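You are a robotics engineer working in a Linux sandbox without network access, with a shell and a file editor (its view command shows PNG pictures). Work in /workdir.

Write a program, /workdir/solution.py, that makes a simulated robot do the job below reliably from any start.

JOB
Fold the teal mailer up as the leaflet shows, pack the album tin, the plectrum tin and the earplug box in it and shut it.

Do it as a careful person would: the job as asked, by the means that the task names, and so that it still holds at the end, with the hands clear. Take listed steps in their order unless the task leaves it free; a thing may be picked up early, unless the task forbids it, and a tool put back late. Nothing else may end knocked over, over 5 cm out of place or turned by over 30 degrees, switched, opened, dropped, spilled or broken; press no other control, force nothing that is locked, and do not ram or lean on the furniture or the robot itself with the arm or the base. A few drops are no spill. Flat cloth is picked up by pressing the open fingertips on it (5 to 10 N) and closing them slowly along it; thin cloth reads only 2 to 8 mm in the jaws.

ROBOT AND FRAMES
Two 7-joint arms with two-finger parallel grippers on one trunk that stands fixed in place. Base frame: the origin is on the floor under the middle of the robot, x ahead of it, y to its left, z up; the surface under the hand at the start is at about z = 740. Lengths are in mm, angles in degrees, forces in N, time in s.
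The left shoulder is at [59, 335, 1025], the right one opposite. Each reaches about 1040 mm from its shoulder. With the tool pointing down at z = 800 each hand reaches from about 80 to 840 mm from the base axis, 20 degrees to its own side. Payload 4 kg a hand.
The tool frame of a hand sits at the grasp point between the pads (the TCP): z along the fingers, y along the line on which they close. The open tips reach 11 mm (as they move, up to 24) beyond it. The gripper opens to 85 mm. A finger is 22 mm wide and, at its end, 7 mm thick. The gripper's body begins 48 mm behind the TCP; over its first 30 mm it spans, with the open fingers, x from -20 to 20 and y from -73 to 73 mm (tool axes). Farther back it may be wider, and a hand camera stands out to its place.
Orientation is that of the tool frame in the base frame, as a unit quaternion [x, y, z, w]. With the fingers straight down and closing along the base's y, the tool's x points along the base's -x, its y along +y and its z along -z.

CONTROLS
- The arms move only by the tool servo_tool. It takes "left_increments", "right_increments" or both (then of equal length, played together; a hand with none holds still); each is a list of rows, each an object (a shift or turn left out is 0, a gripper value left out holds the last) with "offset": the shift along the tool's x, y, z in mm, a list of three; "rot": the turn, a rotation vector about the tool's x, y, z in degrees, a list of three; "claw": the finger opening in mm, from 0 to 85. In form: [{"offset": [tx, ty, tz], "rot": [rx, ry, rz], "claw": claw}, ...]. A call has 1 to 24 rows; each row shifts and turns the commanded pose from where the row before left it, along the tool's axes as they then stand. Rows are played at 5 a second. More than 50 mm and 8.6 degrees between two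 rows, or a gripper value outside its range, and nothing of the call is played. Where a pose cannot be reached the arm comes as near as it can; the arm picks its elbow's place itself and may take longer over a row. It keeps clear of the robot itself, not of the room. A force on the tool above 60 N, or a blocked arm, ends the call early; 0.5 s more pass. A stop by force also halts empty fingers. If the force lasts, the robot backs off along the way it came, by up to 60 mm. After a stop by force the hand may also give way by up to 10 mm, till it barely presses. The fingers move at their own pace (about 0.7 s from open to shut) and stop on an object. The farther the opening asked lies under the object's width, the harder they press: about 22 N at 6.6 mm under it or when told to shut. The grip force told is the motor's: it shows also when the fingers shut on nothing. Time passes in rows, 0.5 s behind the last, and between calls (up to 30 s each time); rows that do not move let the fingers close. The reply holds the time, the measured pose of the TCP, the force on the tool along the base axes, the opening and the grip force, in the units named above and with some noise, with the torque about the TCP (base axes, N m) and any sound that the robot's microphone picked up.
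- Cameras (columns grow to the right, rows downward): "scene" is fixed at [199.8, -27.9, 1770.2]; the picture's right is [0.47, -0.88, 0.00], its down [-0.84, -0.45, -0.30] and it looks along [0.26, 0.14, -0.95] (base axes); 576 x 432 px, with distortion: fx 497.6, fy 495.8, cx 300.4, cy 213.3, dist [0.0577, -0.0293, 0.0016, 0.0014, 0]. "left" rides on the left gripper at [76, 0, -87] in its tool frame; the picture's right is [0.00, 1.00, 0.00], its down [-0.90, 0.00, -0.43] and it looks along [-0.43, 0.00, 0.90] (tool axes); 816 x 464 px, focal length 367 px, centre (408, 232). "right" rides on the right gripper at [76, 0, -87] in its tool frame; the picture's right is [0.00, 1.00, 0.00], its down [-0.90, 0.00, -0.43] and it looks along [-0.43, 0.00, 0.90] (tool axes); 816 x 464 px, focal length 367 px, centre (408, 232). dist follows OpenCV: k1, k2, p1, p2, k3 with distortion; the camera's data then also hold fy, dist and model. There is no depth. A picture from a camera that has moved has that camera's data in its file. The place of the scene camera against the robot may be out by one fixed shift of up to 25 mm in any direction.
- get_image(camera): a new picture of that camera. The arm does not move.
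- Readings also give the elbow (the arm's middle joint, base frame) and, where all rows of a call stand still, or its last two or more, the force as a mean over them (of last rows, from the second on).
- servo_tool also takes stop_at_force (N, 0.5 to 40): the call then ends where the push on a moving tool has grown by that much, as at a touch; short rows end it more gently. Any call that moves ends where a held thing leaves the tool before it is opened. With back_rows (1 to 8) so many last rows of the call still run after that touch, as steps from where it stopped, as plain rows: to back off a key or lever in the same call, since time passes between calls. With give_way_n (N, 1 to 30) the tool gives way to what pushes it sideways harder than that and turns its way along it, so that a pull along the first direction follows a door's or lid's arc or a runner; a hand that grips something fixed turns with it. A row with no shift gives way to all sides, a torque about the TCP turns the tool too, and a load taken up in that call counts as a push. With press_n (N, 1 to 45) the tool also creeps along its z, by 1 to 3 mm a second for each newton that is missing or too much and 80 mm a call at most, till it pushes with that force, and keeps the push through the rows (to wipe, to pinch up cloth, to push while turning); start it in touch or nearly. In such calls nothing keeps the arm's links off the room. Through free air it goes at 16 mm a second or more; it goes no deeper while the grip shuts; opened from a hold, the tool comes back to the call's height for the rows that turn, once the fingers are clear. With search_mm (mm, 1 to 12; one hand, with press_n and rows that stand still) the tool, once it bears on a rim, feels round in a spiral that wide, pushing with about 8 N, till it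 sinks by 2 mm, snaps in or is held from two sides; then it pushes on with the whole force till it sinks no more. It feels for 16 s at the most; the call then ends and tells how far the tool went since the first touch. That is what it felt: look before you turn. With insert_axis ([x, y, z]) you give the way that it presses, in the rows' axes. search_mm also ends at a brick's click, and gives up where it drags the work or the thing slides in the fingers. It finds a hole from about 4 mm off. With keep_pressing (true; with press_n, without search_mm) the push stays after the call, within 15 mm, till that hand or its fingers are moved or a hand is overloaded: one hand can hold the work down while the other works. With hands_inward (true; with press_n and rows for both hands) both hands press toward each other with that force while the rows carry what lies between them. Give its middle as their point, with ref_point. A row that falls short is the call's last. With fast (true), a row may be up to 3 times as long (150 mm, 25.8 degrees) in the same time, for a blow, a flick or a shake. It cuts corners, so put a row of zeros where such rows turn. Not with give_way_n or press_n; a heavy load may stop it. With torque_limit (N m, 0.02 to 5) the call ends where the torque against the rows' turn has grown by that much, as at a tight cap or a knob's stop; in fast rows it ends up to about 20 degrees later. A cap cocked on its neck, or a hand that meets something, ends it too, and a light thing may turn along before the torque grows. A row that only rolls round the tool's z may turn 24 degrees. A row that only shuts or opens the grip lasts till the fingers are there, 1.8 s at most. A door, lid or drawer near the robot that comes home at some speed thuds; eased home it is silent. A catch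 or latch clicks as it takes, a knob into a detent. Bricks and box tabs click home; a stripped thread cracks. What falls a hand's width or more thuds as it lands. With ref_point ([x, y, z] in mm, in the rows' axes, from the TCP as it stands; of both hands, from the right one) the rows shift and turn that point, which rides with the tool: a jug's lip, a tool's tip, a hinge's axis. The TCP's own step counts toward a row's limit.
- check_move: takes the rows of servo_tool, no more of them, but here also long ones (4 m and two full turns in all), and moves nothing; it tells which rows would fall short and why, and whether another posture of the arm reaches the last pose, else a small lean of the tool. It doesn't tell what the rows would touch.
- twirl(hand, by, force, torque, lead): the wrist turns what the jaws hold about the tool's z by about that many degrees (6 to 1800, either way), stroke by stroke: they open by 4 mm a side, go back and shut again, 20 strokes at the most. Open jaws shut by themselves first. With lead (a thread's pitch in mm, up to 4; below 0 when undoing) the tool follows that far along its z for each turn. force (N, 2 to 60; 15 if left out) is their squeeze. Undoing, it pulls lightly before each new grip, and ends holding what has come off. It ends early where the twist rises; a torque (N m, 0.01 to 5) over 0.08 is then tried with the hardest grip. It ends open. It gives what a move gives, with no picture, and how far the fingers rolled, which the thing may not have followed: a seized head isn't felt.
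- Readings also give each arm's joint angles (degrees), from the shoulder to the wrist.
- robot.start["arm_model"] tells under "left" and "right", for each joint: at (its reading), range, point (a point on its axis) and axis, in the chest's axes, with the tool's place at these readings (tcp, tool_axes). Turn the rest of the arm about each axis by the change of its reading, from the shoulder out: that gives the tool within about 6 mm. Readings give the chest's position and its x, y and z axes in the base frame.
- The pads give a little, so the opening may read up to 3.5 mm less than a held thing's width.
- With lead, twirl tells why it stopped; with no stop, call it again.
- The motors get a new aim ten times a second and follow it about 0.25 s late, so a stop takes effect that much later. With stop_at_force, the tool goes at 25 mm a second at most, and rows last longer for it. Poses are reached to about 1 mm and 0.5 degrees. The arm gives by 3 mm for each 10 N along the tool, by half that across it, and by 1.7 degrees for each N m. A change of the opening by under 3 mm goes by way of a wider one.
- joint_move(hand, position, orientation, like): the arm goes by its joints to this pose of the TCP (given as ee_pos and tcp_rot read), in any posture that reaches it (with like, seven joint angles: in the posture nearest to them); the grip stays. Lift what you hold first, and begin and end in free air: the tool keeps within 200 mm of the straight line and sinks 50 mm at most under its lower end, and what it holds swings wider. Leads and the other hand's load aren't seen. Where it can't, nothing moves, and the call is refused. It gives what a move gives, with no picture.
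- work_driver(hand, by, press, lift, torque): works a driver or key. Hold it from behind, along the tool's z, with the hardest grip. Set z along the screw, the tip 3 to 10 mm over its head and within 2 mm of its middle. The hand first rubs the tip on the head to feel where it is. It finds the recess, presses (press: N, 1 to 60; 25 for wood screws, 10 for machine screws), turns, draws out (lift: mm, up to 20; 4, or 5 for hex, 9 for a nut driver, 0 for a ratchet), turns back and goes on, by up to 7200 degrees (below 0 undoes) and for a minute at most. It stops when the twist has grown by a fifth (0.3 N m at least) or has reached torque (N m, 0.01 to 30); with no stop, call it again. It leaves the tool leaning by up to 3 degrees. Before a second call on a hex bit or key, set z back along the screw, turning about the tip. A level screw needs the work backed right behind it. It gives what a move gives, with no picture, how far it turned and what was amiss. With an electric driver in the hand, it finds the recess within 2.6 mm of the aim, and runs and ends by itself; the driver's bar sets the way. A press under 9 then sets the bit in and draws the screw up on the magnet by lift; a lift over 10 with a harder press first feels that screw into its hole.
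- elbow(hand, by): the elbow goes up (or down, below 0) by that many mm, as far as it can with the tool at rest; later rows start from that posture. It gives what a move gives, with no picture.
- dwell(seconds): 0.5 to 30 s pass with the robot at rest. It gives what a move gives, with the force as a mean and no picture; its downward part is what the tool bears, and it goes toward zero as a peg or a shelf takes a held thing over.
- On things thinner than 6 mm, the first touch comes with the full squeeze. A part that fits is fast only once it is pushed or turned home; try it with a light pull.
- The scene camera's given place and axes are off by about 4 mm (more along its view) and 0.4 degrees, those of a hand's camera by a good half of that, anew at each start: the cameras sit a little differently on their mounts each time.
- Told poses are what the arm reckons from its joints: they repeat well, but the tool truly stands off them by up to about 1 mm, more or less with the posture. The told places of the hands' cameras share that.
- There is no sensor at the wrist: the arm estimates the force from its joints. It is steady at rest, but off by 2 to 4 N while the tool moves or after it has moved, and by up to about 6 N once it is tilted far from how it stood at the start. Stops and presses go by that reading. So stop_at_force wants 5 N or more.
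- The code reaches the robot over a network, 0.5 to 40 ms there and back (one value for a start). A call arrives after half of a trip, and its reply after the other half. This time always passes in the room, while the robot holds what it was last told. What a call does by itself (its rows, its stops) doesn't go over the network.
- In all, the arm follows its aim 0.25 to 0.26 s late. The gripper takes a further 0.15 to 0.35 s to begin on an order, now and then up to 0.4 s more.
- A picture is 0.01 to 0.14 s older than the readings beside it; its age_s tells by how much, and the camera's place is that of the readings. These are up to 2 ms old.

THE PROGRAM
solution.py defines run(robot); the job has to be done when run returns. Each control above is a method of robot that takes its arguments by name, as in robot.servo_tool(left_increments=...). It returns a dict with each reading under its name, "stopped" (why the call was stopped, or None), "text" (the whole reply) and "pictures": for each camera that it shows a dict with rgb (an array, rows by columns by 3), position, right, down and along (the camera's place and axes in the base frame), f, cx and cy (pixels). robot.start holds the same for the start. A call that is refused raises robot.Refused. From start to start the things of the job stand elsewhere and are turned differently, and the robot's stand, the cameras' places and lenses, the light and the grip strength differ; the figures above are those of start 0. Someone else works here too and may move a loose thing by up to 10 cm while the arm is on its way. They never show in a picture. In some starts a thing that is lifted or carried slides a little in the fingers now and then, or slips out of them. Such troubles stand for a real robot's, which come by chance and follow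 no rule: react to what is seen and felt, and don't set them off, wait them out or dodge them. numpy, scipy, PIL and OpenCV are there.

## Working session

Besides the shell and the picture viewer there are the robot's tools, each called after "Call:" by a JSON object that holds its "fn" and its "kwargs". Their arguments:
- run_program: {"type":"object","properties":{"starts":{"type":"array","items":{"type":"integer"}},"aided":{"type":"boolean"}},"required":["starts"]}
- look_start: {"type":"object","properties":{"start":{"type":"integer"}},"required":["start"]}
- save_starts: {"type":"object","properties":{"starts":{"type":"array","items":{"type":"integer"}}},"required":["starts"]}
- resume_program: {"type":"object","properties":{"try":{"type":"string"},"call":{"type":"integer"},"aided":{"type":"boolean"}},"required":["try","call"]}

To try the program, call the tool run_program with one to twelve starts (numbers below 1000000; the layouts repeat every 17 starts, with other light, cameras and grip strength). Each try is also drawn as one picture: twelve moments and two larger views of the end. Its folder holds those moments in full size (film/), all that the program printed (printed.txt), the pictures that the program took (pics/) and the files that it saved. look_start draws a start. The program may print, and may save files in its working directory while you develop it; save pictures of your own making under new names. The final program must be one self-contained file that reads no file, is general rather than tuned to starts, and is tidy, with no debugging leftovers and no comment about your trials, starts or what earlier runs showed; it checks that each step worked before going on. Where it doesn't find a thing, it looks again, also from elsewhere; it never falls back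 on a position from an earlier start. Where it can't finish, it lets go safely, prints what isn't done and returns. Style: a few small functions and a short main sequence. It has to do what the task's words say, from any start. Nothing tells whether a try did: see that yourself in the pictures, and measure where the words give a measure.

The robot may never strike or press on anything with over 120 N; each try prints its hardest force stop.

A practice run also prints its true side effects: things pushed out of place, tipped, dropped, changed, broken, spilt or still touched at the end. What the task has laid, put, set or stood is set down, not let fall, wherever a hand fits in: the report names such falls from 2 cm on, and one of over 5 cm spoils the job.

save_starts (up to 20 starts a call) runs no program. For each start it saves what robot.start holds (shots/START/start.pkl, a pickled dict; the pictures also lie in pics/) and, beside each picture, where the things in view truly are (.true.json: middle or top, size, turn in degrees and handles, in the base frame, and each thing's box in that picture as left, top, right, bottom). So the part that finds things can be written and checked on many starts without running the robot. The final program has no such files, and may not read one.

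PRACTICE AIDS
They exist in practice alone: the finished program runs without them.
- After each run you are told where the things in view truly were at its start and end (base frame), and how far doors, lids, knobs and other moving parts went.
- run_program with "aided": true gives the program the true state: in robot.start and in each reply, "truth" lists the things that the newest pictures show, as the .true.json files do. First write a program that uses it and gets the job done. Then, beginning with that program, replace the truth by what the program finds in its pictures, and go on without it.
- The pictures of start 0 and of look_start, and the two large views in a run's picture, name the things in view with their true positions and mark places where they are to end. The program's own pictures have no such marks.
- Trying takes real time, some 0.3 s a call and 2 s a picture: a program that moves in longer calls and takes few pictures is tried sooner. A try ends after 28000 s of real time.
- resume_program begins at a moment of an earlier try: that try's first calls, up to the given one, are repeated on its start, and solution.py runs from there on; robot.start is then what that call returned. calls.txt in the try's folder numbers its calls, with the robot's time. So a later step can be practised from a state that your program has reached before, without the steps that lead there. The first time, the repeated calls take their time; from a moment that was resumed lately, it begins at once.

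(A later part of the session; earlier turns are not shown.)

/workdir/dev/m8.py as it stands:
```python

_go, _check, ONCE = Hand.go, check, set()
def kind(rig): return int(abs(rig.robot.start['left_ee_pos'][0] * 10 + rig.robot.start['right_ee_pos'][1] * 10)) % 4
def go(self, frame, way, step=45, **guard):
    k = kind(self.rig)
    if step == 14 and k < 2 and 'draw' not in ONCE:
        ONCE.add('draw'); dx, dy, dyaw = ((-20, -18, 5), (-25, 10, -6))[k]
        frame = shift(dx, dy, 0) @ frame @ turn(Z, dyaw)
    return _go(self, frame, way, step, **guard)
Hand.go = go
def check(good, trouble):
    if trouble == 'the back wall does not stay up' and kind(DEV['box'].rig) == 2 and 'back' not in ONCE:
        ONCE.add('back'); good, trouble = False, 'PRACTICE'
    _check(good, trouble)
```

Call:
{"fn": "run_program", "kwargs": {"starts": [1017,1025,1014,1012,1018,1021,1042,1019], "aided": true}}

```text
start 1017: the program ran to its end; ended at 738 s after 331 calls; force stops 0; side effects: none; picture: runs/063_start1017/film.png
truly, at the start (base frame, mm): teal mailer middle [419.0, 101.0, 741.0], turned -69.0 degrees; album tin middle [312.0, 439.0, 748.0], turned -102.0 degrees; teal mailer inside top [422.0, 103.0, 743.0], turned -69.0 degrees; plectrum tin middle [548.0, 483.0, 748.0], turned -34.0 degrees; earplug box middle [374.0, -169.0, 748.0], turned -41.0 degrees; teal mailer right front ear middle [374.0, -27.0, 741.0], turned to -0.0 degrees (shut 90.0, open 0.0); teal mailer right outer wall middle [461.0, -10.0, 741.0], turned to -0.0 degrees (shut 90.0, open 0.0); teal mailer right wall top middle [475.0, -46.0, 741.0], turned to 0.0 degrees (shut 90.0, open 0.0); teal mailer front wall middle [335.0, 69.0, 741.0], turned to 0.0 degrees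 (shut 90.0, open 0.0); teal mailer right inner wall middle [489.0, -82.0, 741.0], turned to 0.0 degrees (shut 90.0, open 0.0); teal mailer right back ear middle [538.0, 36.0, 741.0], turned to 0.0 degrees (shut 90.0, open 0.0); orange t-shirt middle [502.0, 798.0, 766.0], its own corners (two of the hem, then the upper outer ends) [[457.0, 819.0, 742.0], [509.0, 784.0, 767.0], [413.0, 887.0, 742.0], [472.0, 715.0, 741.0]], the middle of its top edge [582.0, 895.0, 743.0], 20% lying open; teal mailer back wall middle [502.0, 133.0, 741.0], turned to -0.0 degrees (shut 90.0, open 0.0); teal mailer left front ear middle [299.0, 167.0, 741.0], turned to -0.0 degrees (shut 90.0, open 0.0); teal mailer left lid wing middle [549.0, 257.0, 741.0], turned to 0.0 degrees (shut 90.0, open 0.0); teal mailer left outer wall middle [376.0, 212.0, 741.0], turned to -0.0 degrees (shut 90.0, open 0.0)
truly, at the end (base frame, mm): teal mailer middle [489.0, 100.0, 741.0], turned -90.0 degrees; album tin middle [491.0, 97.0, 751.0], turned -180.0 degrees; plectrum tin middle [491.0, 97.0, 767.0], turned -180.0 degrees; earplug box middle [494.0, 97.0, 783.0], turned 0.0 degrees; teal mailer right wall top middle [490.0, 19.0, 813.0], turned to 87.0 degrees (shut 90.0, open 0.0); teal mailer right outer wall middle [490.0, 16.0, 777.0], turned to 89.6 degrees (shut 90.0, open 0.0); teal mailer right front ear middle [460.0, 19.0, 776.0], turned to 89.5 degrees (shut 90.0, open 0.0); teal mailer right inner wall middle [490.0, 23.0, 778.0], turned to 92.4 degrees (shut 90.0, open 0.0); teal mailer left wall top middle [488.0, 180.0, 812.0], turned to 92.5 degrees (shut 90.0, open 0.0); teal mailer right lid wing middle [492.0, 29.0, 784.0], turned to 92.4 degrees (shut 90.0, open 0.0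); teal mailer left lid wing middle [491.0, 170.0, 784.0], turned to 93.4 degrees (shut 90.0, open 0.0); teal mailer left outer wall middle [488.0, 183.0, 777.0], turned to 89.6 degrees (shut 90.0, open 0.0); teal mailer left inner wall middle [488.0, 176.0, 777.0], turned to 86.9 degrees (shut 90.0, open 0.0); teal mailer lid middle [490.0, 100.0, 810.0], turned to 92.0 degrees (shut 90.0, open 0.0); key switch middle [487.0, -395.0, 754.0], turned -90.0 degrees; key switch middle [437.0, -395.0, 754.0], turned -90.0 degrees
truly, parts that move: teal mailer right front ear turns from 90 (shut) to 0 (open) degrees: -0 at the start, -30.5 to 142.7 on the way, 89.5 at the end; teal mailer right outer wall turns from 90 (shut) to 0 (open) degrees: -0 at the start, -0.1 to 90.4 on the way, 89.6 at the end; teal mailer right wall top turns from 90 (shut) to 0 (open) degrees: 0 at the start, 0 to 94.1 on the way, 87 at the end; teal mailer front wall turns from 90 (shut) to 0 (open) degrees: 0 at the start, 0 to 149.5 on the way, 89.8 at the end; teal mailer right inner wall turns from 90 (shut) to 0 (open) degrees: 0 at the start, 0 to 109.6 on the way, 92.4 at the end; teal mailer right back ear turns from 90 (shut) to 0 (open) degrees: 0 at the start, -33.4 to 152.1 on the way, 89.5 at the end; teal mailer back wall turns from 90 (shut) to 0 (open) degrees: -0 at the start, -0 to 90.5 on the way, 90.5 at the end; teal mailer left front ear turns from 90 (shut) to 0 (open) degrees: -0 at the start, -30.5 to 150.4 on the way, 89.5 at the end
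Could not fold the back wall up: the blank did not come along to its place.
The mailer is folded, packed and shut.

start 1025: the program ran to its end; ended at 830 s after 376 calls; force stops 0; side effects: none; picture: runs/063_start1025/film.png
truly, at the start (base frame, mm): teal mailer middle [606.0, 45.0, 741.0], turned 84.0 degrees; album tin middle [472.0, 372.0, 748.0], turned -73.0 degrees; teal mailer inside top [602.0, 45.0, 743.0], turned 84.0 degrees; plectrum tin middle [631.0, 377.0, 748.0], turned 129.0 degrees; earplug box middle [405.0, -175.0, 748.0], turned -42.0 degrees; teal mailer left lid wing middle [421.0, -36.0, 741.0], turned to 0.0 degrees (shut 90.0, open 0.0); teal mailer left back ear middle [509.0, -50.0, 741.0], turned to 0.0 degrees (shut 90.0, open 0.0); teal mailer lid middle [430.0, 62.0, 741.0], turned to -0.0 degrees (shut 90.0, open 0.0); teal mailer back wall middle [517.0, 53.0, 741.0], turned to -0.0 degrees (shut 90.0, open 0.0); teal mailer left outer wall middle [595.0, -74.0, 741.0], turned to -0.0 degrees (shut 90.0, open 0.0); teal mailer left wall top middle [591.0, -112.0, 741.0], turned to 0.0 degrees (shut 90.0, open 0.0); teal mailer left inner wall middle [587.0, -151.0, 741.0], turned to 0.0 degrees (shut 90.0, open 0.0); teal mailer tuck flap middle [346.0, 70.0, 741.0], turned to -0.0 degrees (shut 90.0, open 0.0); teal mailer right lid wing middle [440.0, 160.0, 741.0], turned to 0.0 degrees (shut 90.0, open 0.0); teal mailer right back ear middle [529.0, 157.0, 741.0], turned to 0.0 degrees (shut 90.0, open 0.0); teal mailer left front ear middle [684.0, -67.0, 741.0], turned to -0.0 degrees (shut 90.0, open 0.0)
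truly, at the end (base frame, mm): teal mailer middle [488.0, 107.0, 741.0], turned -90.0 degrees; album tin middle [492.0, 106.0, 751.0], turned -179.0 degrees; earplug box middle [488.0, 107.0, 783.0], turned 1.0 degrees; teal mailer right wall top middle [489.0, 27.0, 813.0], turned to 87.8 degrees (shut 90.0, open 0.0); teal mailer right outer wall middle [489.0, 23.0, 777.0], turned to 89.6 degrees (shut 90.0, open 0.0); teal mailer right front ear middle [459.0, 27.0, 776.0], turned to 89.5 degrees (shut 90.0, open 0.0); teal mailer right inner wall middle [489.0, 30.0, 778.0], turned to 91.6 degrees (shut 90.0, open 0.0); teal mailer right lid wing middle [491.0, 35.0, 784.0], turned to 89.6 degrees (shut 90.0, open 0.0); teal mailer left wall top middle [488.0, 187.0, 812.0], turned to 93.1 degrees (shut 90.0, open 0.0); teal mailer left lid wing middle [490.0, 178.0, 784.0], turned to 91.8 degrees (shut 90.0, open 0.0); teal mailer left outer wall middle [488.0, 190.0, 777.0], turned to 89.6 degrees (shut 90.0, open 0.0); teal mailer left inner wall middle [488.0, 183.0, 777.0], turned to 86.3 degrees (shut 90.0, open 0.0); teal mailer lid middle [489.0, 107.0, 810.0], turned to 91.4 degrees (shut 90.0, open 0.0); key switch middle [487.0, -395.0, 754.0], turned -90.0 degrees; teal mailer tuck flap middle [437.0, 106.0, 776.0], turned to 88.2 degrees (shut 90.0, open 0.0); teal mailer front wall middle [434.0, 106.0, 777.0], turned to 89.2 degrees (shut 90.0, open 0.0)
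truly, parts that move: teal mailer left lid wing turns from 90 (shut) to 0 (open) degrees: 0 at the start, 0 to 158.8 on the way, 91.8 at the end; teal mailer left back ear turns from 90 (shut) to 0 (open) degrees: 0 at the start, -30.3 to 152.2 on the way, 89.5 at the end; teal mailer lid turns from 90 (shut) to 0 (open) degrees: -0 at the start, -54.5 to 91.5 on the way, 91.4 at the end; teal mailer back wall turns from 90 (shut) to 0 (open) degrees: -0 at the start, -0 to 91.1 on the way, 91.1 at the end; teal mailer left outer wall turns from 90 (shut) to 0 (open) degrees: -0 at the start, -0.7 to 90.3 on the way, 89.6 at the end; teal mailer left wall top turns from 90 (shut) to 0 (open) degrees: 0 at the start, -0.9 to 98.3 on the way, 93.1 at the end; teal mailer left inner wall turns from 90 (shut) to 0 (open) degrees: 0 at the start, 0 to 99.9 on the way, 86.3 at the end; teal mailer tuck flap turns from 90 (shut) to 0 (open) degrees: -0 at the start, -0 to 116 on the way, 88.2 at the end
Could not fold the back wall up: the earplug box was not set down.
Could not fold the back wall up: the blank did not come along to its place.
The mailer is folded, packed and shut.

start 1014: the program ran to its end; ended at 760 s after 329 calls; force stops 0; side effects: none; picture: runs/063_start1014/film.png
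truly, at the start (base frame, mm): teal mailer middle [379.0, 177.0, 741.0], turned -118.0 degrees; album tin middle [390.0, 452.0, 748.0], turned -56.0 degrees; teal mailer inside top [382.0, 175.0, 743.0], turned -118.0 degrees; plectrum tin middle [652.0, 349.0, 748.0], turned 98.0 degrees; earplug box middle [446.0, -239.0, 748.0], turned 86.0 degrees; teal mailer right back ear middle [407.0, 44.0, 741.0], turned to 0.0 degrees (shut 90.0, open 0.0); teal mailer right inner wall middle [285.0, 5.0, 741.0], turned to 0.0 degrees (shut 90.0, open 0.0); teal mailer right wall top middle [304.0, 38.0, 741.0], turned to 0.0 degrees (shut 90.0, open 0.0); teal mailer right lid wing middle [488.0, 6.0, 741.0], turned to 0.0 degrees (shut 90.0, open 0.0); teal mailer right outer wall middle [322.0, 72.0, 741.0], turned to -0.0 degrees (shut 90.0, open 0.0); orange t-shirt middle [502.0, 798.0, 766.0], its own corners (two of the hem, then the upper outer ends) [[457.0, 819.0, 742.0], [509.0, 784.0, 767.0], [413.0, 887.0, 742.0], [472.0, 715.0, 741.0]], the middle of its top edge [582.0, 895.0, 743.0], 20% lying open; teal mailer left inner wall middle [472.0, 349.0, 741.0], turned to 0.0 degrees (shut 90.0, open 0.0); teal mailer back wall middle [458.0, 134.0, 741.0], turned to -0.0 degrees (shut 90.0, open 0.0); teal mailer right front ear middle [252.0, 127.0, 741.0], turned to -0.0 degrees (shut 90.0, open 0.0); teal mailer lid middle [535.0, 92.0, 741.0], turned to -0.0 degrees (shut 90.0, open 0.0); teal mailer left wall top middle [454.0, 316.0, 741.0], turned to 0.0 degrees (shut 90.0, open 0.0)
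truly, at the end (base frame, mm): teal mailer middle [494.0, 101.0, 741.0], turned -90.0 degrees; album tin middle [499.0, 102.0, 751.0], turned -180.0 degrees; earplug box middle [499.0, 101.0, 783.0], turned 180.0 degrees; teal mailer right wall top middle [494.0, 21.0, 812.0], turned to 92.1 degrees (shut 90.0, open 0.0); teal mailer right outer wall middle [494.0, 18.0, 777.0], turned to 89.6 degrees (shut 90.0, open 0.0); teal mailer right front ear middle [464.0, 21.0, 776.0], turned to 89.5 degrees (shut 90.0, open 0.0); teal mailer right inner wall middle [494.0, 25.0, 777.0], turned to 87.3 degrees (shut 90.0, open 0.0); teal mailer left wall top middle [493.0, 182.0, 812.0], turned to 92.7 degrees (shut 90.0, open 0.0); teal mailer right lid wing middle [496.0, 31.0, 784.0], turned to 93.0 degrees (shut 90.0, open 0.0); teal mailer left lid wing middle [495.0, 172.0, 784.0], turned to 93.4 degrees (shut 90.0, open 0.0); teal mailer left outer wall middle [493.0, 185.0, 777.0], turned to 89.6 degrees (shut 90.0, open 0.0); teal mailer left inner wall middle [493.0, 178.0, 777.0], turned to 86.7 degrees (shut 90.0, open 0.0); teal mailer lid middle [494.0, 101.0, 810.0], turned to 91.3 degrees (shut 90.0, open 0.0); key switch middle [487.0, -395.0, 754.0], turned -90.0 degrees; key switch middle [437.0, -395.0, 754.0], turned -90.0 degrees; teal mailer back wall middle [547.0, 102.0, 777.0], turned to 91.1 degrees (shut 90.0, open 0.0)
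truly, parts that move: teal mailer right back ear turns from 90 (shut) to 0 (open) degrees: 0 at the start, -42.9 to 149.9 on the way, 89.5 at the end; teal mailer right inner wall turns from 90 (shut) to 0 (open) degrees: 0 at the start, 0 to 108.4 on the way, 87.3 at the end; teal mailer right wall top turns from 90 (shut) to 0 (open) degrees: 0 at the start, -0.1 to 98.6 on the way, 92.1 at the end; teal mailer right lid wing turns from 90 (shut) to 0 (open) degrees: 0 at the start, -1.6 to 160.1 on the way, 93 at the end; teal mailer right outer wall turns from 90 (shut) to 0 (open) degrees: -0 at the start, -0.7 to 90.4 on the way, 89.6 at the end; teal mailer left inner wall turns from 90 (shut) to 0 (open) degrees: 0 at the start, 0 to 109.5 on the way, 86.7 at the end; teal mailer back wall turns from 90 (shut) to 0 (open) degrees: -0 at the start, -0 to 91.1 on the way, 91.1 at the end; teal mailer right front ear turns from 90 (shut) to 0 (open) degrees: -0 at the start, -29 to 146 on the way, 89.5 at the end
Could not fold the back wall up: PRACTICE.
The mailer is folded, packed and shut.

start 1012: the program ran to its end; ended at 810 s after 370 calls; force stops 0; side effects: none; picture: runs/063_start1012/film.png
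truly, at the start (base frame, mm): teal mailer middle [462.0, -98.0, 741.0], turned -19.0 degrees; album tin middle [393.0, 206.0, 748.0], turned 103.0 degrees; teal mailer inside top [464.0, -95.0, 743.0], turned -19.0 degrees; plectrum tin middle [335.0, 76.0, 748.0], turned -109.0 degrees; earplug box middle [350.0, -295.0, 748.0], turned 144.0 degrees; teal mailer lid middle [519.0, 70.0, 741.0], turned to -0.0 degrees (shut 90.0, open 0.0); teal mailer tuck flap middle [546.0, 149.0, 741.0], turned to -0.0 degrees (shut 90.0, open 0.0); teal mailer left lid wing middle [426.0, 101.0, 741.0], turned to 0.0 degrees (shut 90.0, open 0.0); teal mailer right lid wing middle [612.0, 38.0, 741.0], turned to 0.0 degrees (shut 90.0, open 0.0); teal mailer back wall middle [491.0, -13.0, 741.0], turned to -0.0 degrees (shut 90.0, open 0.0); teal mailer left back ear middle [392.0, 18.0, 741.0], turned to 0.0 degrees (shut 90.0, open 0.0); teal mailer right back ear middle [589.0, -48.0, 741.0], turned to 0.0 degrees (shut 90.0, open 0.0); teal mailer right front ear middle [533.0, -215.0, 741.0], turned to -0.0 degrees (shut 90.0, open 0.0); teal mailer front wall middle [434.0, -183.0, 741.0], turned to 0.0 degrees (shut 90.0, open 0.0); teal mailer left outer wall middle [350.0, -60.0, 741.0], turned to -0.0 degrees (shut 90.0, open 0.0); teal mailer right outer wall middle [575.0, -136.0, 741.0], turned to -0.0 degrees (shut 90.0, open 0.0)
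truly, at the end (base frame, mm): teal mailer middle [491.0, 3.0, 741.0], turned -88.0 degrees; album tin middle [494.0, 5.0, 751.0], turned 2.0 degrees; earplug box middle [493.0, 4.0, 783.0], turned -178.0 degrees; teal mailer right wall top middle [494.0, -77.0, 812.0], turned to 92.8 degrees (shut 90.0, open 0.0); teal mailer right outer wall middle [494.0, -80.0, 777.0], turned to 89.6 degrees (shut 90.0, open 0.0); teal mailer right front ear middle [463.0, -78.0, 776.0], turned to 89.5 degrees (shut 90.0, open 0.0); teal mailer right inner wall middle [493.0, -73.0, 777.0], turned to 86.6 degrees (shut 90.0, open 0.0); teal mailer left wall top middle [488.0, 83.0, 812.0], turned to 92.5 degrees (shut 90.0, open 0.0); teal mailer right lid wing middle [495.0, -67.0, 784.0], turned to 93.9 degrees (shut 90.0, open 0.0); teal mailer left lid wing middle [491.0, 74.0, 784.0], turned to 93.0 degrees (shut 90.0, open 0.0); teal mailer left outer wall middle [488.0, 87.0, 777.0], turned to 89.6 degrees (shut 90.0, open 0.0); teal mailer left inner wall middle [488.0, 79.0, 777.0], turned to 87.0 degrees (shut 90.0, open 0.0); teal mailer lid middle [491.0, 3.0, 810.0], turned to 91.6 degrees (shut 90.0, open 0.0); key switch middle [487.0, -495.0, 754.0], turned -90.0 degrees; key switch middle [437.0, -495.0, 754.0], turned -90.0 degrees; teal mailer back wall middle [544.0, 5.0, 777.0], turned to 90.8 degrees (shut 90.0, open 0.0)
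truly, parts that move: teal mailer lid turns from 90 (shut) to 0 (open) degrees: -0 at the start, -58.3 to 91.7 on the way, 91.6 at the end; teal mailer tuck flap turns from 90 (shut) to 0 (open) degrees: -0 at the start, -0 to 115.4 on the way, 88 at the end; teal mailer left lid wing turns from 90 (shut) to 0 (open) degrees: 0 at the start, 0 to 160.5 on the way, 93 at the end; teal mailer right lid wing turns from 90 (shut) to 0 (open) degrees: 0 at the start, -1.7 to 161.6 on the way, 93.9 at the end; teal mailer back wall turns from 90 (shut) to 0 (open) degrees: -0 at the start, -0 to 90.8 on the way, 90.8 at the end; teal mailer left back ear turns from 90 (shut) to 0 (open) degrees: 0 at the start, -44.6 to 152.3 on the way, 89.5 at the end; teal mailer right back ear turns from 90 (shut) to 0 (open) degrees: 0 at the start, -44.6 to 151.9 on the way, 89.5 at the end; teal mailer right front ear turns from 90 (shut) to 0 (open) degrees: -0 at the start, -36.8 to 146.1 on the way, 89.5 at the end
Could not fold the back wall up: the plectrum tin was not set down.
Could not fold the back wall up: PRACTICE.
The mailer is folded, packed and shut.

start 1018: the program ran to its end; ended at 728 s after 323 calls; force stops 0; side effects: none; picture: runs/063_start1018/film.png
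truly, at the start (base frame, mm): teal mailer middle [357.0, 23.0, 741.0], turned -118.0 degrees; album tin middle [610.0, 170.0, 748.0], turned -85.0 degrees; teal mailer inside top [361.0, 21.0, 743.0], turned -118.0 degrees; plectrum tin middle [311.0, 308.0, 748.0], turned 51.0 degrees; earplug box middle [395.0, -360.0, 748.0], turned 48.0 degrees; teal mailer left inner wall middle [450.0, 196.0, 741.0], turned to 0.0 degrees (shut 90.0, open 0.0); teal mailer left wall top middle [432.0, 162.0, 741.0], turned to 0.0 degrees (shut 90.0, open 0.0); teal mailer left outer wall middle [414.0, 128.0, 741.0], turned to -0.0 degrees (shut 90.0, open 0.0); teal mailer right lid wing middle [467.0, -147.0, 741.0], turned to 0.0 degrees (shut 90.0, open 0.0); teal mailer right back ear middle [386.0, -110.0, 741.0], turned to 0.0 degrees (shut 90.0, open 0.0); teal mailer lid middle [514.0, -61.0, 741.0], turned to -0.0 degrees (shut 90.0, open 0.0); teal mailer left back ear middle [484.0, 73.0, 741.0], turned to 0.0 degrees (shut 90.0, open 0.0); teal mailer back wall middle [437.0, -19.0, 741.0], turned to -0.0 degrees (shut 90.0, open 0.0); teal mailer left front ear middle [329.0, 156.0, 741.0], turned to -0.0 degrees (shut 90.0, open 0.0); teal mailer tuck flap middle [588.0, -100.0, 741.0], turned to -0.0 degrees (shut 90.0, open 0.0); teal mailer right outer wall middle [301.0, -82.0, 741.0], turned to -0.0 degrees (shut 90.0, open 0.0)
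truly, at the end (base frame, mm): teal mailer middle [480.0, -4.0, 741.0], turned -94.0 degrees; album tin middle [481.0, -6.0, 751.0], turned 176.0 degrees; plectrum tin middle [482.0, -6.0, 767.0], turned -4.0 degrees; earplug box middle [487.0, -7.0, 783.0], turned 177.0 degrees; teal mailer right wall top middle [475.0, -85.0, 812.0], turned to 92.4 degrees (shut 90.0, open 0.0); teal mailer right outer wall middle [475.0, -88.0, 777.0], turned to 89.6 degrees (shut 90.0, open 0.0); teal mailer left wall top middle [485.0, 76.0, 812.0], turned to 92.6 degrees (shut 90.0, open 0.0); teal mailer right inner wall middle [476.0, -81.0, 777.0], turned to 87.0 degrees (shut 90.0, open 0.0); teal mailer right lid wing middle [478.0, -75.0, 784.0], turned to 92.8 degrees (shut 90.0, open 0.0); teal mailer right front ear middle [445.0, -83.0, 776.0], turned to 89.5 degrees (shut 90.0, open 0.0); teal mailer left lid wing middle [487.0, 66.0, 784.0], turned to 93.5 degrees (shut 90.0, open 0.0); teal mailer left outer wall middle [486.0, 79.0, 777.0], turned to 89.6 degrees (shut 90.0, open 0.0); teal mailer left inner wall middle [485.0, 72.0, 777.0], turned to 86.8 degrees (shut 90.0, open 0.0); teal mailer lid middle [481.0, -4.0, 810.0], turned to 91.4 degrees (shut 90.0, open 0.0); teal mailer back wall middle [534.0, -8.0, 777.0], turned to 91.1 degrees (shut 90.0, open 0.0); teal mailer tuck flap middle [429.0, -1.0, 776.0], turned to 88.2 degrees (shut 90.0, open 0.0)
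truly, parts that move: teal mailer left inner wall turns from 90 (shut) to 0 (open) degrees: 0 at the start, 0 to 109.3 on the way, 86.8 at the end; teal mailer left wall top turns from 90 (shut) to 0 (open) degrees: 0 at the start, -1 to 99.1 on the way, 92.6 at the end; teal mailer left outer wall turns from 90 (shut) to 0 (open) degrees: -0 at the start, -0.9 to 90.3 on the way, 89.6 at the end; teal mailer right lid wing turns from 90 (shut) to 0 (open) degrees: 0 at the start, -2 to 160.3 on the way, 92.8 at the end; teal mailer right back ear turns from 90 (shut) to 0 (open) degrees: 0 at the start, -31 to 150.8 on the way, 89.5 at the end; teal mailer lid turns from 90 (shut) to 0 (open) degrees: -0 at the start, -54.2 to 91.5 on the way, 91.4 at the end; teal mailer left back ear turns from 90 (shut) to 0 (open) degrees: 0 at the start, -31 to 151.4 on the way, 89.5 at the end; teal mailer back wall turns from 90 (shut) to 0 (open) degrees: -0 at the start, -0 to 91.1 on the way, 91.1 at the end
Could not fold the back wall up: the blank did not come along to its place.
The mailer is folded, packed and shut.

start 1021: the program ran to its end; ended at 722 s after 324 calls; force stops 0; side effects: none; picture: runs/063_start1021/film.png
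truly, at the start (base frame, mm): teal mailer middle [429.0, -82.0, 741.0], turned -85.0 degrees; album tin middle [444.0, 276.0, 748.0], turned -146.0 degrees; teal mailer inside top [433.0, -81.0, 743.0], turned -85.0 degrees; plectrum tin middle [640.0, 144.0, 748.0], turned -165.0 degrees; earplug box middle [663.0, -289.0, 748.0], turned 156.0 degrees; teal mailer right wall top middle [443.0, -239.0, 741.0], turned to 0.0 degrees (shut 90.0, open 0.0); teal mailer right back ear middle [526.0, -178.0, 741.0], turned to 0.0 degrees (shut 90.0, open 0.0); teal mailer right outer wall middle [440.0, -200.0, 741.0], turned to -0.0 degrees (shut 90.0, open 0.0); teal mailer right inner wall middle [446.0, -277.0, 741.0], turned to 0.0 degrees (shut 90.0, open 0.0); teal mailer left inner wall middle [413.0, 114.0, 741.0], turned to 0.0 degrees (shut 90.0, open 0.0); teal mailer right lid wing middle [614.0, -165.0, 741.0], turned to 0.0 degrees (shut 90.0, open 0.0); teal mailer left wall top middle [416.0, 76.0, 741.0], turned to 0.0 degrees (shut 90.0, open 0.0); teal mailer right front ear middle [351.0, -193.0, 741.0], turned to -0.0 degrees (shut 90.0, open 0.0); teal mailer back wall middle [519.0, -74.0, 741.0], turned to -0.0 degrees (shut 90.0, open 0.0); teal mailer left back ear middle [508.0, 29.0, 741.0], turned to 0.0 degrees (shut 90.0, open 0.0); teal mailer left outer wall middle [419.0, 37.0, 741.0], turned to -0.0 degrees (shut 90.0, open 0.0)
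truly, at the end (base frame, mm): teal mailer middle [488.0, 4.0, 741.0], turned -91.0 degrees; album tin middle [490.0, 4.0, 751.0], turned 179.0 degrees; earplug box middle [493.0, 4.0, 783.0], turned 179.0 degrees; teal mailer right wall top middle [486.0, -77.0, 812.0], turned to 92.6 degrees (shut 90.0, open 0.0); teal mailer right outer wall middle [486.0, -80.0, 777.0], turned to 89.6 degrees (shut 90.0, open 0.0); teal mailer right inner wall middle [487.0, -73.0, 777.0], turned to 86.8 degrees (shut 90.0, open 0.0); teal mailer left wall top middle [489.0, 84.0, 812.0], turned to 92.8 degrees (shut 90.0, open 0.0); teal mailer right front ear middle [456.0, -76.0, 776.0], turned to 89.5 degrees (shut 90.0, open 0.0); teal mailer right lid wing middle [488.0, -67.0, 784.0], turned to 93.5 degrees (shut 90.0, open 0.0); teal mailer left lid wing middle [491.0, 74.0, 784.0], turned to 92.6 degrees (shut 90.0, open 0.0); teal mailer left outer wall middle [489.0, 87.0, 777.0], turned to 89.6 degrees (shut 90.0, open 0.0); teal mailer left inner wall middle [489.0, 80.0, 777.0], turned to 86.6 degrees (shut 90.0, open 0.0); teal mailer lid middle [488.0, 4.0, 810.0], turned to 91.3 degrees (shut 90.0, open 0.0); teal mailer back wall middle [541.0, 3.0, 777.0], turned to 91.0 degrees (shut 90.0, open 0.0); teal mailer tuck flap middle [437.0, 5.0, 776.0], turned to 88.4 degrees (shut 90.0, open 0.0); teal mailer front wall middle [433.0, 5.0, 777.0], turned to 89.2 degrees (shut 90.0, open 0.0)
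truly, parts that move: teal mailer right wall top turns from 90 (shut) to 0 (open) degrees: 0 at the start, -0.1 to 99.3 on the way, 92.6 at the end; teal mailer right back ear turns from 90 (shut) to 0 (open) degrees: 0 at the start, -28.6 to 151.2 on the way, 89.5 at the end; teal mailer right outer wall turns from 90 (shut) to 0 (open) degrees: -0 at the start, -0 to 90.4 on the way, 89.6 at the end; teal mailer right inner wall turns from 90 (shut) to 0 (open) degrees: 0 at the start, -0.1 to 109.3 on the way, 86.8 at the end; teal mailer left inner wall turns from 90 (shut) to 0 (open) degrees: 0 at the start, 0 to 109.6 on the way, 86.6 at the end; teal mailer right lid wing turns from 90 (shut) to 0 (open) degrees: 0 at the start, -1.8 to 161.9 on the way, 93.5 at the end; teal mailer left wall top turns from 90 (shut) to 0 (open) degrees: 0 at the start, -0.9 to 98.9 on the way, 92.8 at the end; teal mailer right front ear turns from 90 (shut) to 0 (open) degrees: -0 at the start, -35.5 to 149.6 on the way, 89.5 at the end
Could not fold the back wall up: the blank did not come along to its place.
The mailer is folded, packed and shut.

start 1042: the program ran to its end; ended at 356 s after 142 calls; force stops 0; side effects: none; picture: runs/063_start1042/film.png
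truly, at the start (base frame, mm): teal mailer middle [606.0, 45.0, 741.0], turned 84.0 degrees; album tin middle [472.0, 372.0, 748.0], turned -73.0 degrees; teal mailer inside top [602.0, 45.0, 743.0], turned 84.0 degrees; plectrum tin middle [631.0, 377.0, 748.0], turned 129.0 degrees; earplug box middle [405.0, -175.0, 748.0], turned -42.0 degrees; teal mailer left inner wall middle [587.0, -151.0, 741.0], turned to 0.0 degrees (shut 90.0, open 0.0); teal mailer left wall top middle [591.0, -112.0, 741.0], turned to 0.0 degrees (shut 90.0, open 0.0); teal mailer left back ear middle [509.0, -50.0, 741.0], turned to 0.0 degrees (shut 90.0, open 0.0); teal mailer left outer wall middle [595.0, -74.0, 741.0], turned to -0.0 degrees (shut 90.0, open 0.0); teal mailer left lid wing middle [421.0, -36.0, 741.0], turned to 0.0 degrees (shut 90.0, open 0.0); teal mailer left front ear middle [684.0, -67.0, 741.0], turned to -0.0 degrees (shut 90.0, open 0.0); teal mailer back wall middle [517.0, 53.0, 741.0], turned to -0.0 degrees (shut 90.0, open 0.0); teal mailer lid middle [430.0, 62.0, 741.0], turned to -0.0 degrees (shut 90.0, open 0.0); teal mailer front wall middle [695.0, 36.0, 741.0], turned to 0.0 degrees (shut 90.0, open 0.0); key switch middle [537.0, -395.0, 754.0], turned -90.0 degrees; key switch middle [487.0, -395.0, 754.0], turned -90.0 degrees
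truly, at the end (base frame, mm): teal mailer middle [433.0, -13.0, 742.0], turned -71.0 degrees; album tin middle [471.0, 437.0, 748.0], turned 179.0 degrees; teal mailer inside top [437.0, -11.0, 743.0], turned -71.0 degrees; plectrum tin middle [631.0, 377.0, 748.0], turned 129.0 degrees; earplug box middle [691.0, -253.0, 748.0], turned 1.0 degrees; teal mailer right front ear middle [384.0, -139.0, 742.0], turned to -0.0 degrees (shut 90.0, open 0.0); teal mailer left inner wall middle [370.0, 173.0, 742.0], turned to 0.1 degrees (shut 90.0, open 0.0); teal mailer right inner wall middle [497.0, -198.0, 742.0], turned to 0.0 degrees (shut 90.0, open 0.0); teal mailer right wall top middle [484.0, -162.0, 742.0], turned to 0.3 degrees (shut 90.0, open 0.0); teal mailer left wall top middle [382.0, 137.0, 742.0], turned to 0.0 degrees (shut 90.0, open 0.0); teal mailer right outer wall middle [472.0, -125.0, 742.0], turned to -0.0 degrees (shut 90.0, open 0.0); key switch middle [487.0, -395.0, 754.0], turned -90.0 degrees; key switch middle [487.0, -425.0, 754.0], turned -90.0 degrees; teal mailer left outer wall middle [395.0, 100.0, 742.0], turned to -0.0 degrees (shut 90.0, open 0.0); key switch middle [537.0, -395.0, 754.0], turned -90.0 degrees; teal mailer front wall middle [349.0, -41.0, 742.0], turned to -0.0 degrees (shut 90.0, open 0.0)
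truly, parts that move: teal mailer left inner wall turns from 90 (shut) to 0 (open) degrees: 0 at the start, 0 to 0.1 on the way, 0.1 at the end; teal mailer left wall top turns from 90 (shut) to 0 (open) degrees: 0 at the start, -0.2 to 0.2 on the way, 0 at the end; teal mailer left back ear turns from 90 (shut) to 0 (open) degrees: 0 at the start, 0 to 0.1 on the way, 0 at the end; teal mailer left outer wall turns from 90 (shut) to 0 (open) degrees: -0 at the start, -0 to -0 on the way, -0 at the end; teal mailer left lid wing turns from 90 (shut) to 0 (open) degrees: 0 at the start, 0 to 0.1 on the way, 0.1 at the end; teal mailer left front ear turns from 90 (shut) to 0 (open) degrees: -0 at the start, -0 to 0.1 on the way, 0.1 at the end; teal mailer back wall turns from 90 (shut) to 0 (open) degrees: -0 at the start, -0 to 0.1 on the way, 0 at the end; teal mailer lid turns from 90 (shut) to 0 (open) degrees: -0 at the start, -0 to -0 on the way, -0 at the end
Could not fold the back wall up: the mailer cannot be made out.
Could not fold the back wall up: the mailer cannot be made out.
Could not fold the back wall up: the mailer cannot be made out.
Could not fold the back wall up: the mailer cannot be made out.
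Could not fold the back wall up: the mailer cannot be made out.
Could not fold the back wall up: the mailer cannot be made out.
Could not fold the back wall up: the mailer cannot be made out.
Not done: fold the back wall up, fold the front wall up, fold the right side, fold the left side, pack the album tin, pack the plectrum tin, pack the earplug box, fold the tuck flap and the wings, shut the lid.

start 1019: the program ran to its end; ended at 667 s after 304 calls; force stops 0; side effects: none; picture: runs/063_start1019/film.png
truly, at the start (base frame, mm): teal mailer middle [573.0, -48.0, 741.0], turned -132.0 degrees; album tin middle [450.0, 226.0, 748.0], turned -22.0 degrees; teal mailer inside top [576.0, -51.0, 743.0], turned -132.0 degrees; plectrum tin middle [824.0, 260.0, 748.0], turned -117.0 degrees; earplug box middle [601.0, -357.0, 748.0], turned 41.0 degrees; teal mailer right wall top middle [467.0, -165.0, 741.0], turned to 0.0 degrees (shut 90.0, open 0.0); teal mailer right inner wall middle [441.0, -193.0, 741.0], turned to 0.0 degrees (shut 90.0, open 0.0); teal mailer left front ear middle [578.0, 88.0, 741.0], turned to -0.0 degrees (shut 90.0, open 0.0); teal mailer right back ear middle [568.0, -184.0, 741.0], turned to 0.0 degrees (shut 90.0, open 0.0); teal mailer right outer wall middle [493.0, -136.0, 741.0], turned to -0.0 degrees (shut 90.0, open 0.0); teal mailer right lid wing middle [638.0, -240.0, 741.0], turned to 0.0 degrees (shut 90.0, open 0.0); teal mailer front wall middle [507.0, 12.0, 741.0], turned to 0.0 degrees (shut 90.0, open 0.0); teal mailer right front ear middle [438.0, -65.0, 741.0], turned to -0.0 degrees (shut 90.0, open 0.0); teal mailer back wall middle [639.0, -109.0, 741.0], turned to -0.0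 degrees (shut 90.0, open 0.0); teal mailer left wall top middle [680.0, 68.0, 741.0], turned to 0.0 degrees (shut 90.0, open 0.0); teal mailer left outer wall middle [653.0, 40.0, 741.0], turned to -0.0 degrees (shut 90.0, open 0.0)
truly, at the end (base frame, mm): teal mailer middle [540.0, 8.0, 741.0], turned -88.0 degrees; album tin middle [545.0, 9.0, 751.0], turned 3.0 degrees; earplug box middle [542.0, 8.0, 783.0], turned -177.0 degrees; teal mailer right wall top middle [543.0, -72.0, 813.0], turned to 89.9 degrees (shut 90.0, open 0.0); teal mailer right outer wall middle [543.0, -76.0, 777.0], turned to 89.6 degrees (shut 90.0, open 0.0); teal mailer right front ear middle [512.0, -73.0, 776.0], turned to 89.5 degrees (shut 90.0, open 0.0); teal mailer right inner wall middle [542.0, -68.0, 778.0], turned to 89.5 degrees (shut 90.0, open 0.0); teal mailer right lid wing middle [544.0, -62.0, 784.0], turned to 94.4 degrees (shut 90.0, open 0.0); teal mailer left wall top middle [537.0, 88.0, 812.0], turned to 92.1 degrees (shut 90.0, open 0.0); teal mailer left lid wing middle [539.0, 79.0, 784.0], turned to 92.0 degrees (shut 90.0, open 0.0); teal mailer left outer wall middle [536.0, 91.0, 777.0], turned to 89.6 degrees (shut 90.0, open 0.0); teal mailer left inner wall middle [537.0, 84.0, 777.0], turned to 87.3 degrees (shut 90.0, open 0.0); teal mailer lid middle [540.0, 8.0, 810.0], turned to 91.4 degrees (shut 90.0, open 0.0); teal mailer tuck flap middle [488.0, 6.0, 776.0], turned to 88.3 degrees (shut 90.0, open 0.0); teal mailer front wall middle [485.0, 6.0, 777.0], turned to 89.2 degrees (shut 90.0, open 0.0); teal mailer back wall middle [593.0, 10.0, 777.0], turned to 91.1 degrees (shut 90.0, open 0.0)
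truly, parts that move: teal mailer right wall top turns from 90 (shut) to 0 (open) degrees: 0 at the start, 0 to 97.1 on the way, 89.9 at the end; teal mailer right inner wall turns from 90 (shut) to 0 (open) degrees: 0 at the start, 0 to 108.7 on the way, 89.5 at the end; teal mailer left front ear turns from 90 (shut) to 0 (open) degrees: -0 at the start, -27.2 to 146.4 on the way, 89.5 at the end; teal mailer right back ear turns from 90 (shut) to 0 (open) degrees: 0 at the start, -27.8 to 151.5 on the way, 89.5 at the end; teal mailer right outer wall turns from 90 (shut) to 0 (open) degrees: -0 at the start, -0 to 90.3 on the way, 89.6 at the end; teal mailer right lid wing turns from 90 (shut) to 0 (open) degrees: 0 at the start, -2 to 161.9 on the way, 94.4 at the end; teal mailer front wall turns from 90 (shut) to 0 (open) degrees: 0 at the start, 0 to 148.1 on the way, 89.2 at the end; teal mailer right front ear turns from 90 (shut) to 0 (open) degrees: -0 at the start, -27.2 to 146.8 on the way, 89.5 at the end
The mailer is folded, packed and shut.
```

```bash
cd /workdir && cp -r src old/src063; head -62 runs/063_start1042/log.txt | cut -c1-230; cat dev/lg.sh
```

```text
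1 3s get_ready BOX [606.2 44.7 84.5 0.0] alb [472.0 372.0 8.0] ple [631.0 377.0 8.0] ear [405.0 -175.0 8.0]
9 13s find L [247.8 152.6 282.3] e [0.2 -0.2 0.1] w 85.2 F [1.5 -2.6 -0.8] R [-275.6 98.0 282.6] e [0.1 0.2 0.4] w 85.2 F [-0.0 0.1 1.1]
  # table 310.0 -298.0 [[392.0, -40.0], [480.0, 100.0]] mounts [-2.5 2.3 6.5 0.0 0.2 -0.0 2.8 -0.0 2.0 -0.1 -0.2 0.1] ['0.62', '0.85']
  # spot_item album tin first 0.73 best 0.71 [471.6 370.6] err [-0.4 -1.4 -1.0]
  # spot_item plectrum tin first 0.89 best 0.87 [629.1 375.7] err [-1.9 -1.3 1.0]
  # spot_item earplug box first 0.77 best 0.90 [405.5 -175.0] err [0.5 0.0 -0.0]
  # met 0.85 place [606.7 44.6 84.6] err [0.7 -0.4 0.6]
14 26s park L [266.4 195.7 299.6] e [0.3 0.7 0.2] w 85.2 F [-0.5 -0.5 0.7] R [-390.1 126.6 299.7] e [0.2 0.6 0.3] w 85.2 F [0.3 -1.0 -1.1]
15 30s close_in L [310.7 166.0 184.5] e [-0.1 0.0 1.3] w 85.2 F [0.8 -0.5 1.0]
  # spot_item album tin first 0.83 best 0.86 [473.5 372.7] err [1.5 0.7 1.0]
17 32s pick L [313.4 164.1 32.6] e [-0.4 0.5 0.9] w 76.0 F [-0.2 -1.5 1.0]
19 34s pick L [313.6 163.6 8.7] e [-0.1 0.0 0.9] w 70.1 F [-0.5 -0.6 1.2]
20 36s pick L [313.6 163.7 4.1] e [-0.1 0.1 1.0] w 50.5 F [-0.8 -0.6 1.7]
21 37s pick L [313.5 164.5 74.6] e [0.4 0.2 1.5] w 50.5 F [-0.4 -0.8 -0.5] alb [473.0 373.0 78.0]
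22 40s put L [376.3 174.3 54.7] e [-0.4 -0.0 1.6] w 50.5 F [-2.6 -1.8 0.7] alb [470.0 437.0 59.0]
23 43s put L [376.5 174.2 4.2] e [-0.2 -0.1 2.1] w 50.5 F [0.1 -0.8 2.1] alb [471.0 437.0 8.0]
24 46s put L [376.5 175.0 75.6] e [-0.3 0.7 1.9] w 58.3 F [-0.1 -1.9 0.1]
25 48s park L [266.3 194.9 301.5] e [0.2 0.0 2.1] w 85.2 F [-0.5 -0.4 -0.8] R [-390.1 125.8 299.4] e [0.2 -0.2 0.0] w 85.2 F [0.2 0.2 0.7]
26 49s close_in R [-238.2 179.0 183.8] e [0.0 0.6 0.6] w 85.2 F [-0.7 -0.1 -0.2]
  # spot_item earplug box first 0.80 best 0.83 [405.7 -173.1] err [0.7 1.9 -2.0]
28 52s pick R [-236.3 178.6 30.5] e [0.0 0.2 0.1] w 67.9 F [-1.1 -1.4 0.3]
30 53s pick R [-236.7 179.2 6.5] e [-0.3 0.8 -0.4] w 62.0 F [0.0 -0.3 -0.7]
31 56s pick R [-236.4 179.0 3.0] e [-0.0 0.6 0.0] w 41.5 F [-0.2 -0.8 -1.3]
32 57s pick R [-236.5 179.2 73.5] e [-0.1 0.8 0.5] w 41.5 F [0.6 -0.4 -2.1] ear [406.0 -174.0 78.0]
33 60s put R [-288.3 -112.1 53.5] e [0.1 0.1 0.5] w 41.5 F [-0.3 2.2 -1.6] ear [691.0 -253.0 58.0]
34 62s put R [-287.9 -112.2 3.1] e [0.4 0.0 1.1] w 41.5 F [-0.1 -0.0 1.7] ear [691.0 -253.0 8.0]
35 65s put R [-288.2 -111.6 74.1] e [0.1 0.6 0.9] w 49.6 F [0.3 -0.4 -1.6]
  # met 0.85 place [606.5 44.8 84.6] err [0.5 -0.2 0.6]
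39 73s slide L [141.0 63.5 0.9] e [-0.5 0.3 1.4] w 0.0 F [0.2 -0.9 -0.7] R [-137.0 -67.8 -0.7] e [0.2 -0.3 -0.2] w 0.0 F [0.1 -0.1 -0.9]
40 79s slide L [115.3 -21.9 2.7] e [-0.8 -0.2 3.2] w 0.0 F [1.3 2.2 4.4] R [-166.1 -61.5 -0.5] e [-0.1 -0.4 -0.0] w 0.0 F [0.1 -1.1 -1.7] BOX [503.8 27.5 25.9 0.0]
41 81s slide L [115.4 -22.5 2.8] e [-0.8 -0.9 3.3] w 0.0 F [1.7 0.2 4.1] R [-188.1 -60.0 2.4] e [1.1 -1.1 2.9] w 0.0 F [1.2 -2.9 6.3] BOX [500.0 48.9 15.4 0.0]
42 82s slide L [122.4 -18.3 101.2] e [-0.7 0.0 1.2] w 0.0 F [0.1 -0.4 -0.1] R [-196.2 -62.8 100.8] e [0.1 -0.9 0.8] w 0.0 F [-0.7 -1.0 -1.6]
  # met 0.74 place [499.7 48.0 15.6] err [-0.2 -0.6 0.1] front-1.3
46 96s slide L [-138.7 66.6 0.6] e [-0.7 0.4 1.1] w 0.0 F [0.5 -0.4 0.3] R [137.1 -67.8 -0.1] e [-0.2 -0.2 0.4] w 0.0 F [0.5 -1.4 -1.6]
47 101s slide L [-104.7 102.2 2.6] e [0.2 -0.3 3.1] w 0.0 F [0.3 -0.9 5.3] R [82.1 -140.2 -0.3] e [0.1 -0.7 0.2] w 0.0 F [0.1 1.2 0.4] BOX [492.5 20.0 -10.9 0.0]
48 102s slide L [-107.8 106.7 102.3] e [-0.9 0.1 2.3] w 0.0 F [1.6 -0.5 0.7] R [85.9 -149.5 100.8] e [-0.3 -0.2 0.8] w 0.0 F [0.0 1.8 -2.6] BOX [492.0 23.0 -11.1 0.0]
  # met 0.74 place [491.7 22.9 -11.0] err [-0.3 -0.1 0.0] back-1.3
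52 114s slide L [-138.1 66.6 1.1] e [-0.3 0.0 1.6] w 0.0 F [1.4 -0.4 1.1] R [141.5 -63.1 -0.6] e [-0.1 -0.4 -0.1] w 0.0 F [0.5 -1.0 -1.1]
53 119s slide L [-96.2 62.2 2.7] e [-0.6 0.1 3.2] w 0.0 F [-3.7 0.2 5.4] R [140.7 -92.1 0.5] e [1.0 -0.3 1.0] w 0.0 F [1.8 0.6 -0.6] BOX [440.7 -14.8 -66.2 0.0]
54 122s slide L [-96.2 62.0 2.9] e [0.5 0.1 3.4] w 0.0 F [-1.1 1.0 4.0] R [126.4 -152.3 -0.4] e [1.7 -0.3 0.1] w 0.0 F [-0.6 1.9 -0.1] BOX [432.0 -14.1 -71.0 0.0]
55 124s slide L [-99.4 66.3 102.0] e [-0.0 -0.4 2.0] w 0.0 F [0.6 1.1 -0.1] R [131.0 -160.4 100.3] e [1.2 -0.3 0.3] w 0.0 F [0.9 -0.6 -0.4] BOX [433.4 -12.5 -71.2 0.0]
  # met 0.11 place [491.7 22.9 -11.0] err [58.5 35.6 60.3] back-1.3 front-1.1
  # PRINT Could not fold the back wall up: the mailer cannot be made out.
  # spot_item album tin first 0.73 best 0.53 [469.1 435.2] err [-1.9 -1.8 1.0]
  # spot_item album tin first 0.85 best 0.85 [471.1 435.2] err [0.1 -1.8 1.0]
  # spot_item plectrum tin first 0.91 best 0.90 [629.2 377.1] err [-1.8 0.1 1.0]
  # spot_item earplug box first 0.83 best 0.84 [691.2 -251.7] err [0.2 1.3 -1.0]
  # met 0.10 place [491.7 22.9 -11.0] err [58.4 35.5 60.2] back-1.3 front-1.1
  # PRINT Could not fold the back wall up: the mailer cannot be made out.
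  # spot_item album tin first 0.73 best 0.53 [469.6 435.5] err [-1.4 -1.5 1.0]
  # spot_item album tin first 0.85 best 0.85 [471.1 435.2] err [0.1 -1.8 1.0]
  # spot_item plectrum tin first 0.91 best 0.90 [629.2 377.1] err [-1.8 0.1 1.0]
  # spot_item earplug box first 0.84 best 0.84 [691.2 -251.7] err [0.2 1.3 -1.0]
  # met 0.11 place [491.7 22.9 -11.0] err [58.4 35.5 60.2] back-1.3 front-1.1
  # PRINT Could not fold the back wall up: the mailer cannot be made out.
  # spot_item album tin first 0.74 best 0.52 [470.0 435.0] err [-1.0 -2.0 1.0]
  # spot_item album tin first 0.85 best 0.85 [471.1 435.1] err [0.1 -1.9 1.0]
  # spot_item plectrum tin first 0.91 best 0.89 [629.2 377.1] err [-1.8 0.1 1.0]
  # spot_item earplug box first 0.84 best 0.85 [691.2 -251.7] err [0.2 1.3 -1.0]
  # met 0.10 place [491.7 22.9 -11.0] err [58.4 35.5 60.2] back-1.3 front-1.1
  # PRINT Could not fold the back wall up: the mailer cannot be made out.
  # spot_item album tin first 0.72 best 0.52 [469.1 435.2] err [-1.9 -1.8 1.0]
#!/bin/bash
# lg.sh dirpattern [from] [to]
cd /workdir; for D in runs/$1; do echo "== $D"; awk -v a=${2:-0} -v b=${3:-9999} '($1+0>=a && $1+0<=b) || $1+0==0' $D/log.txt | cut -c1-230; done
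```

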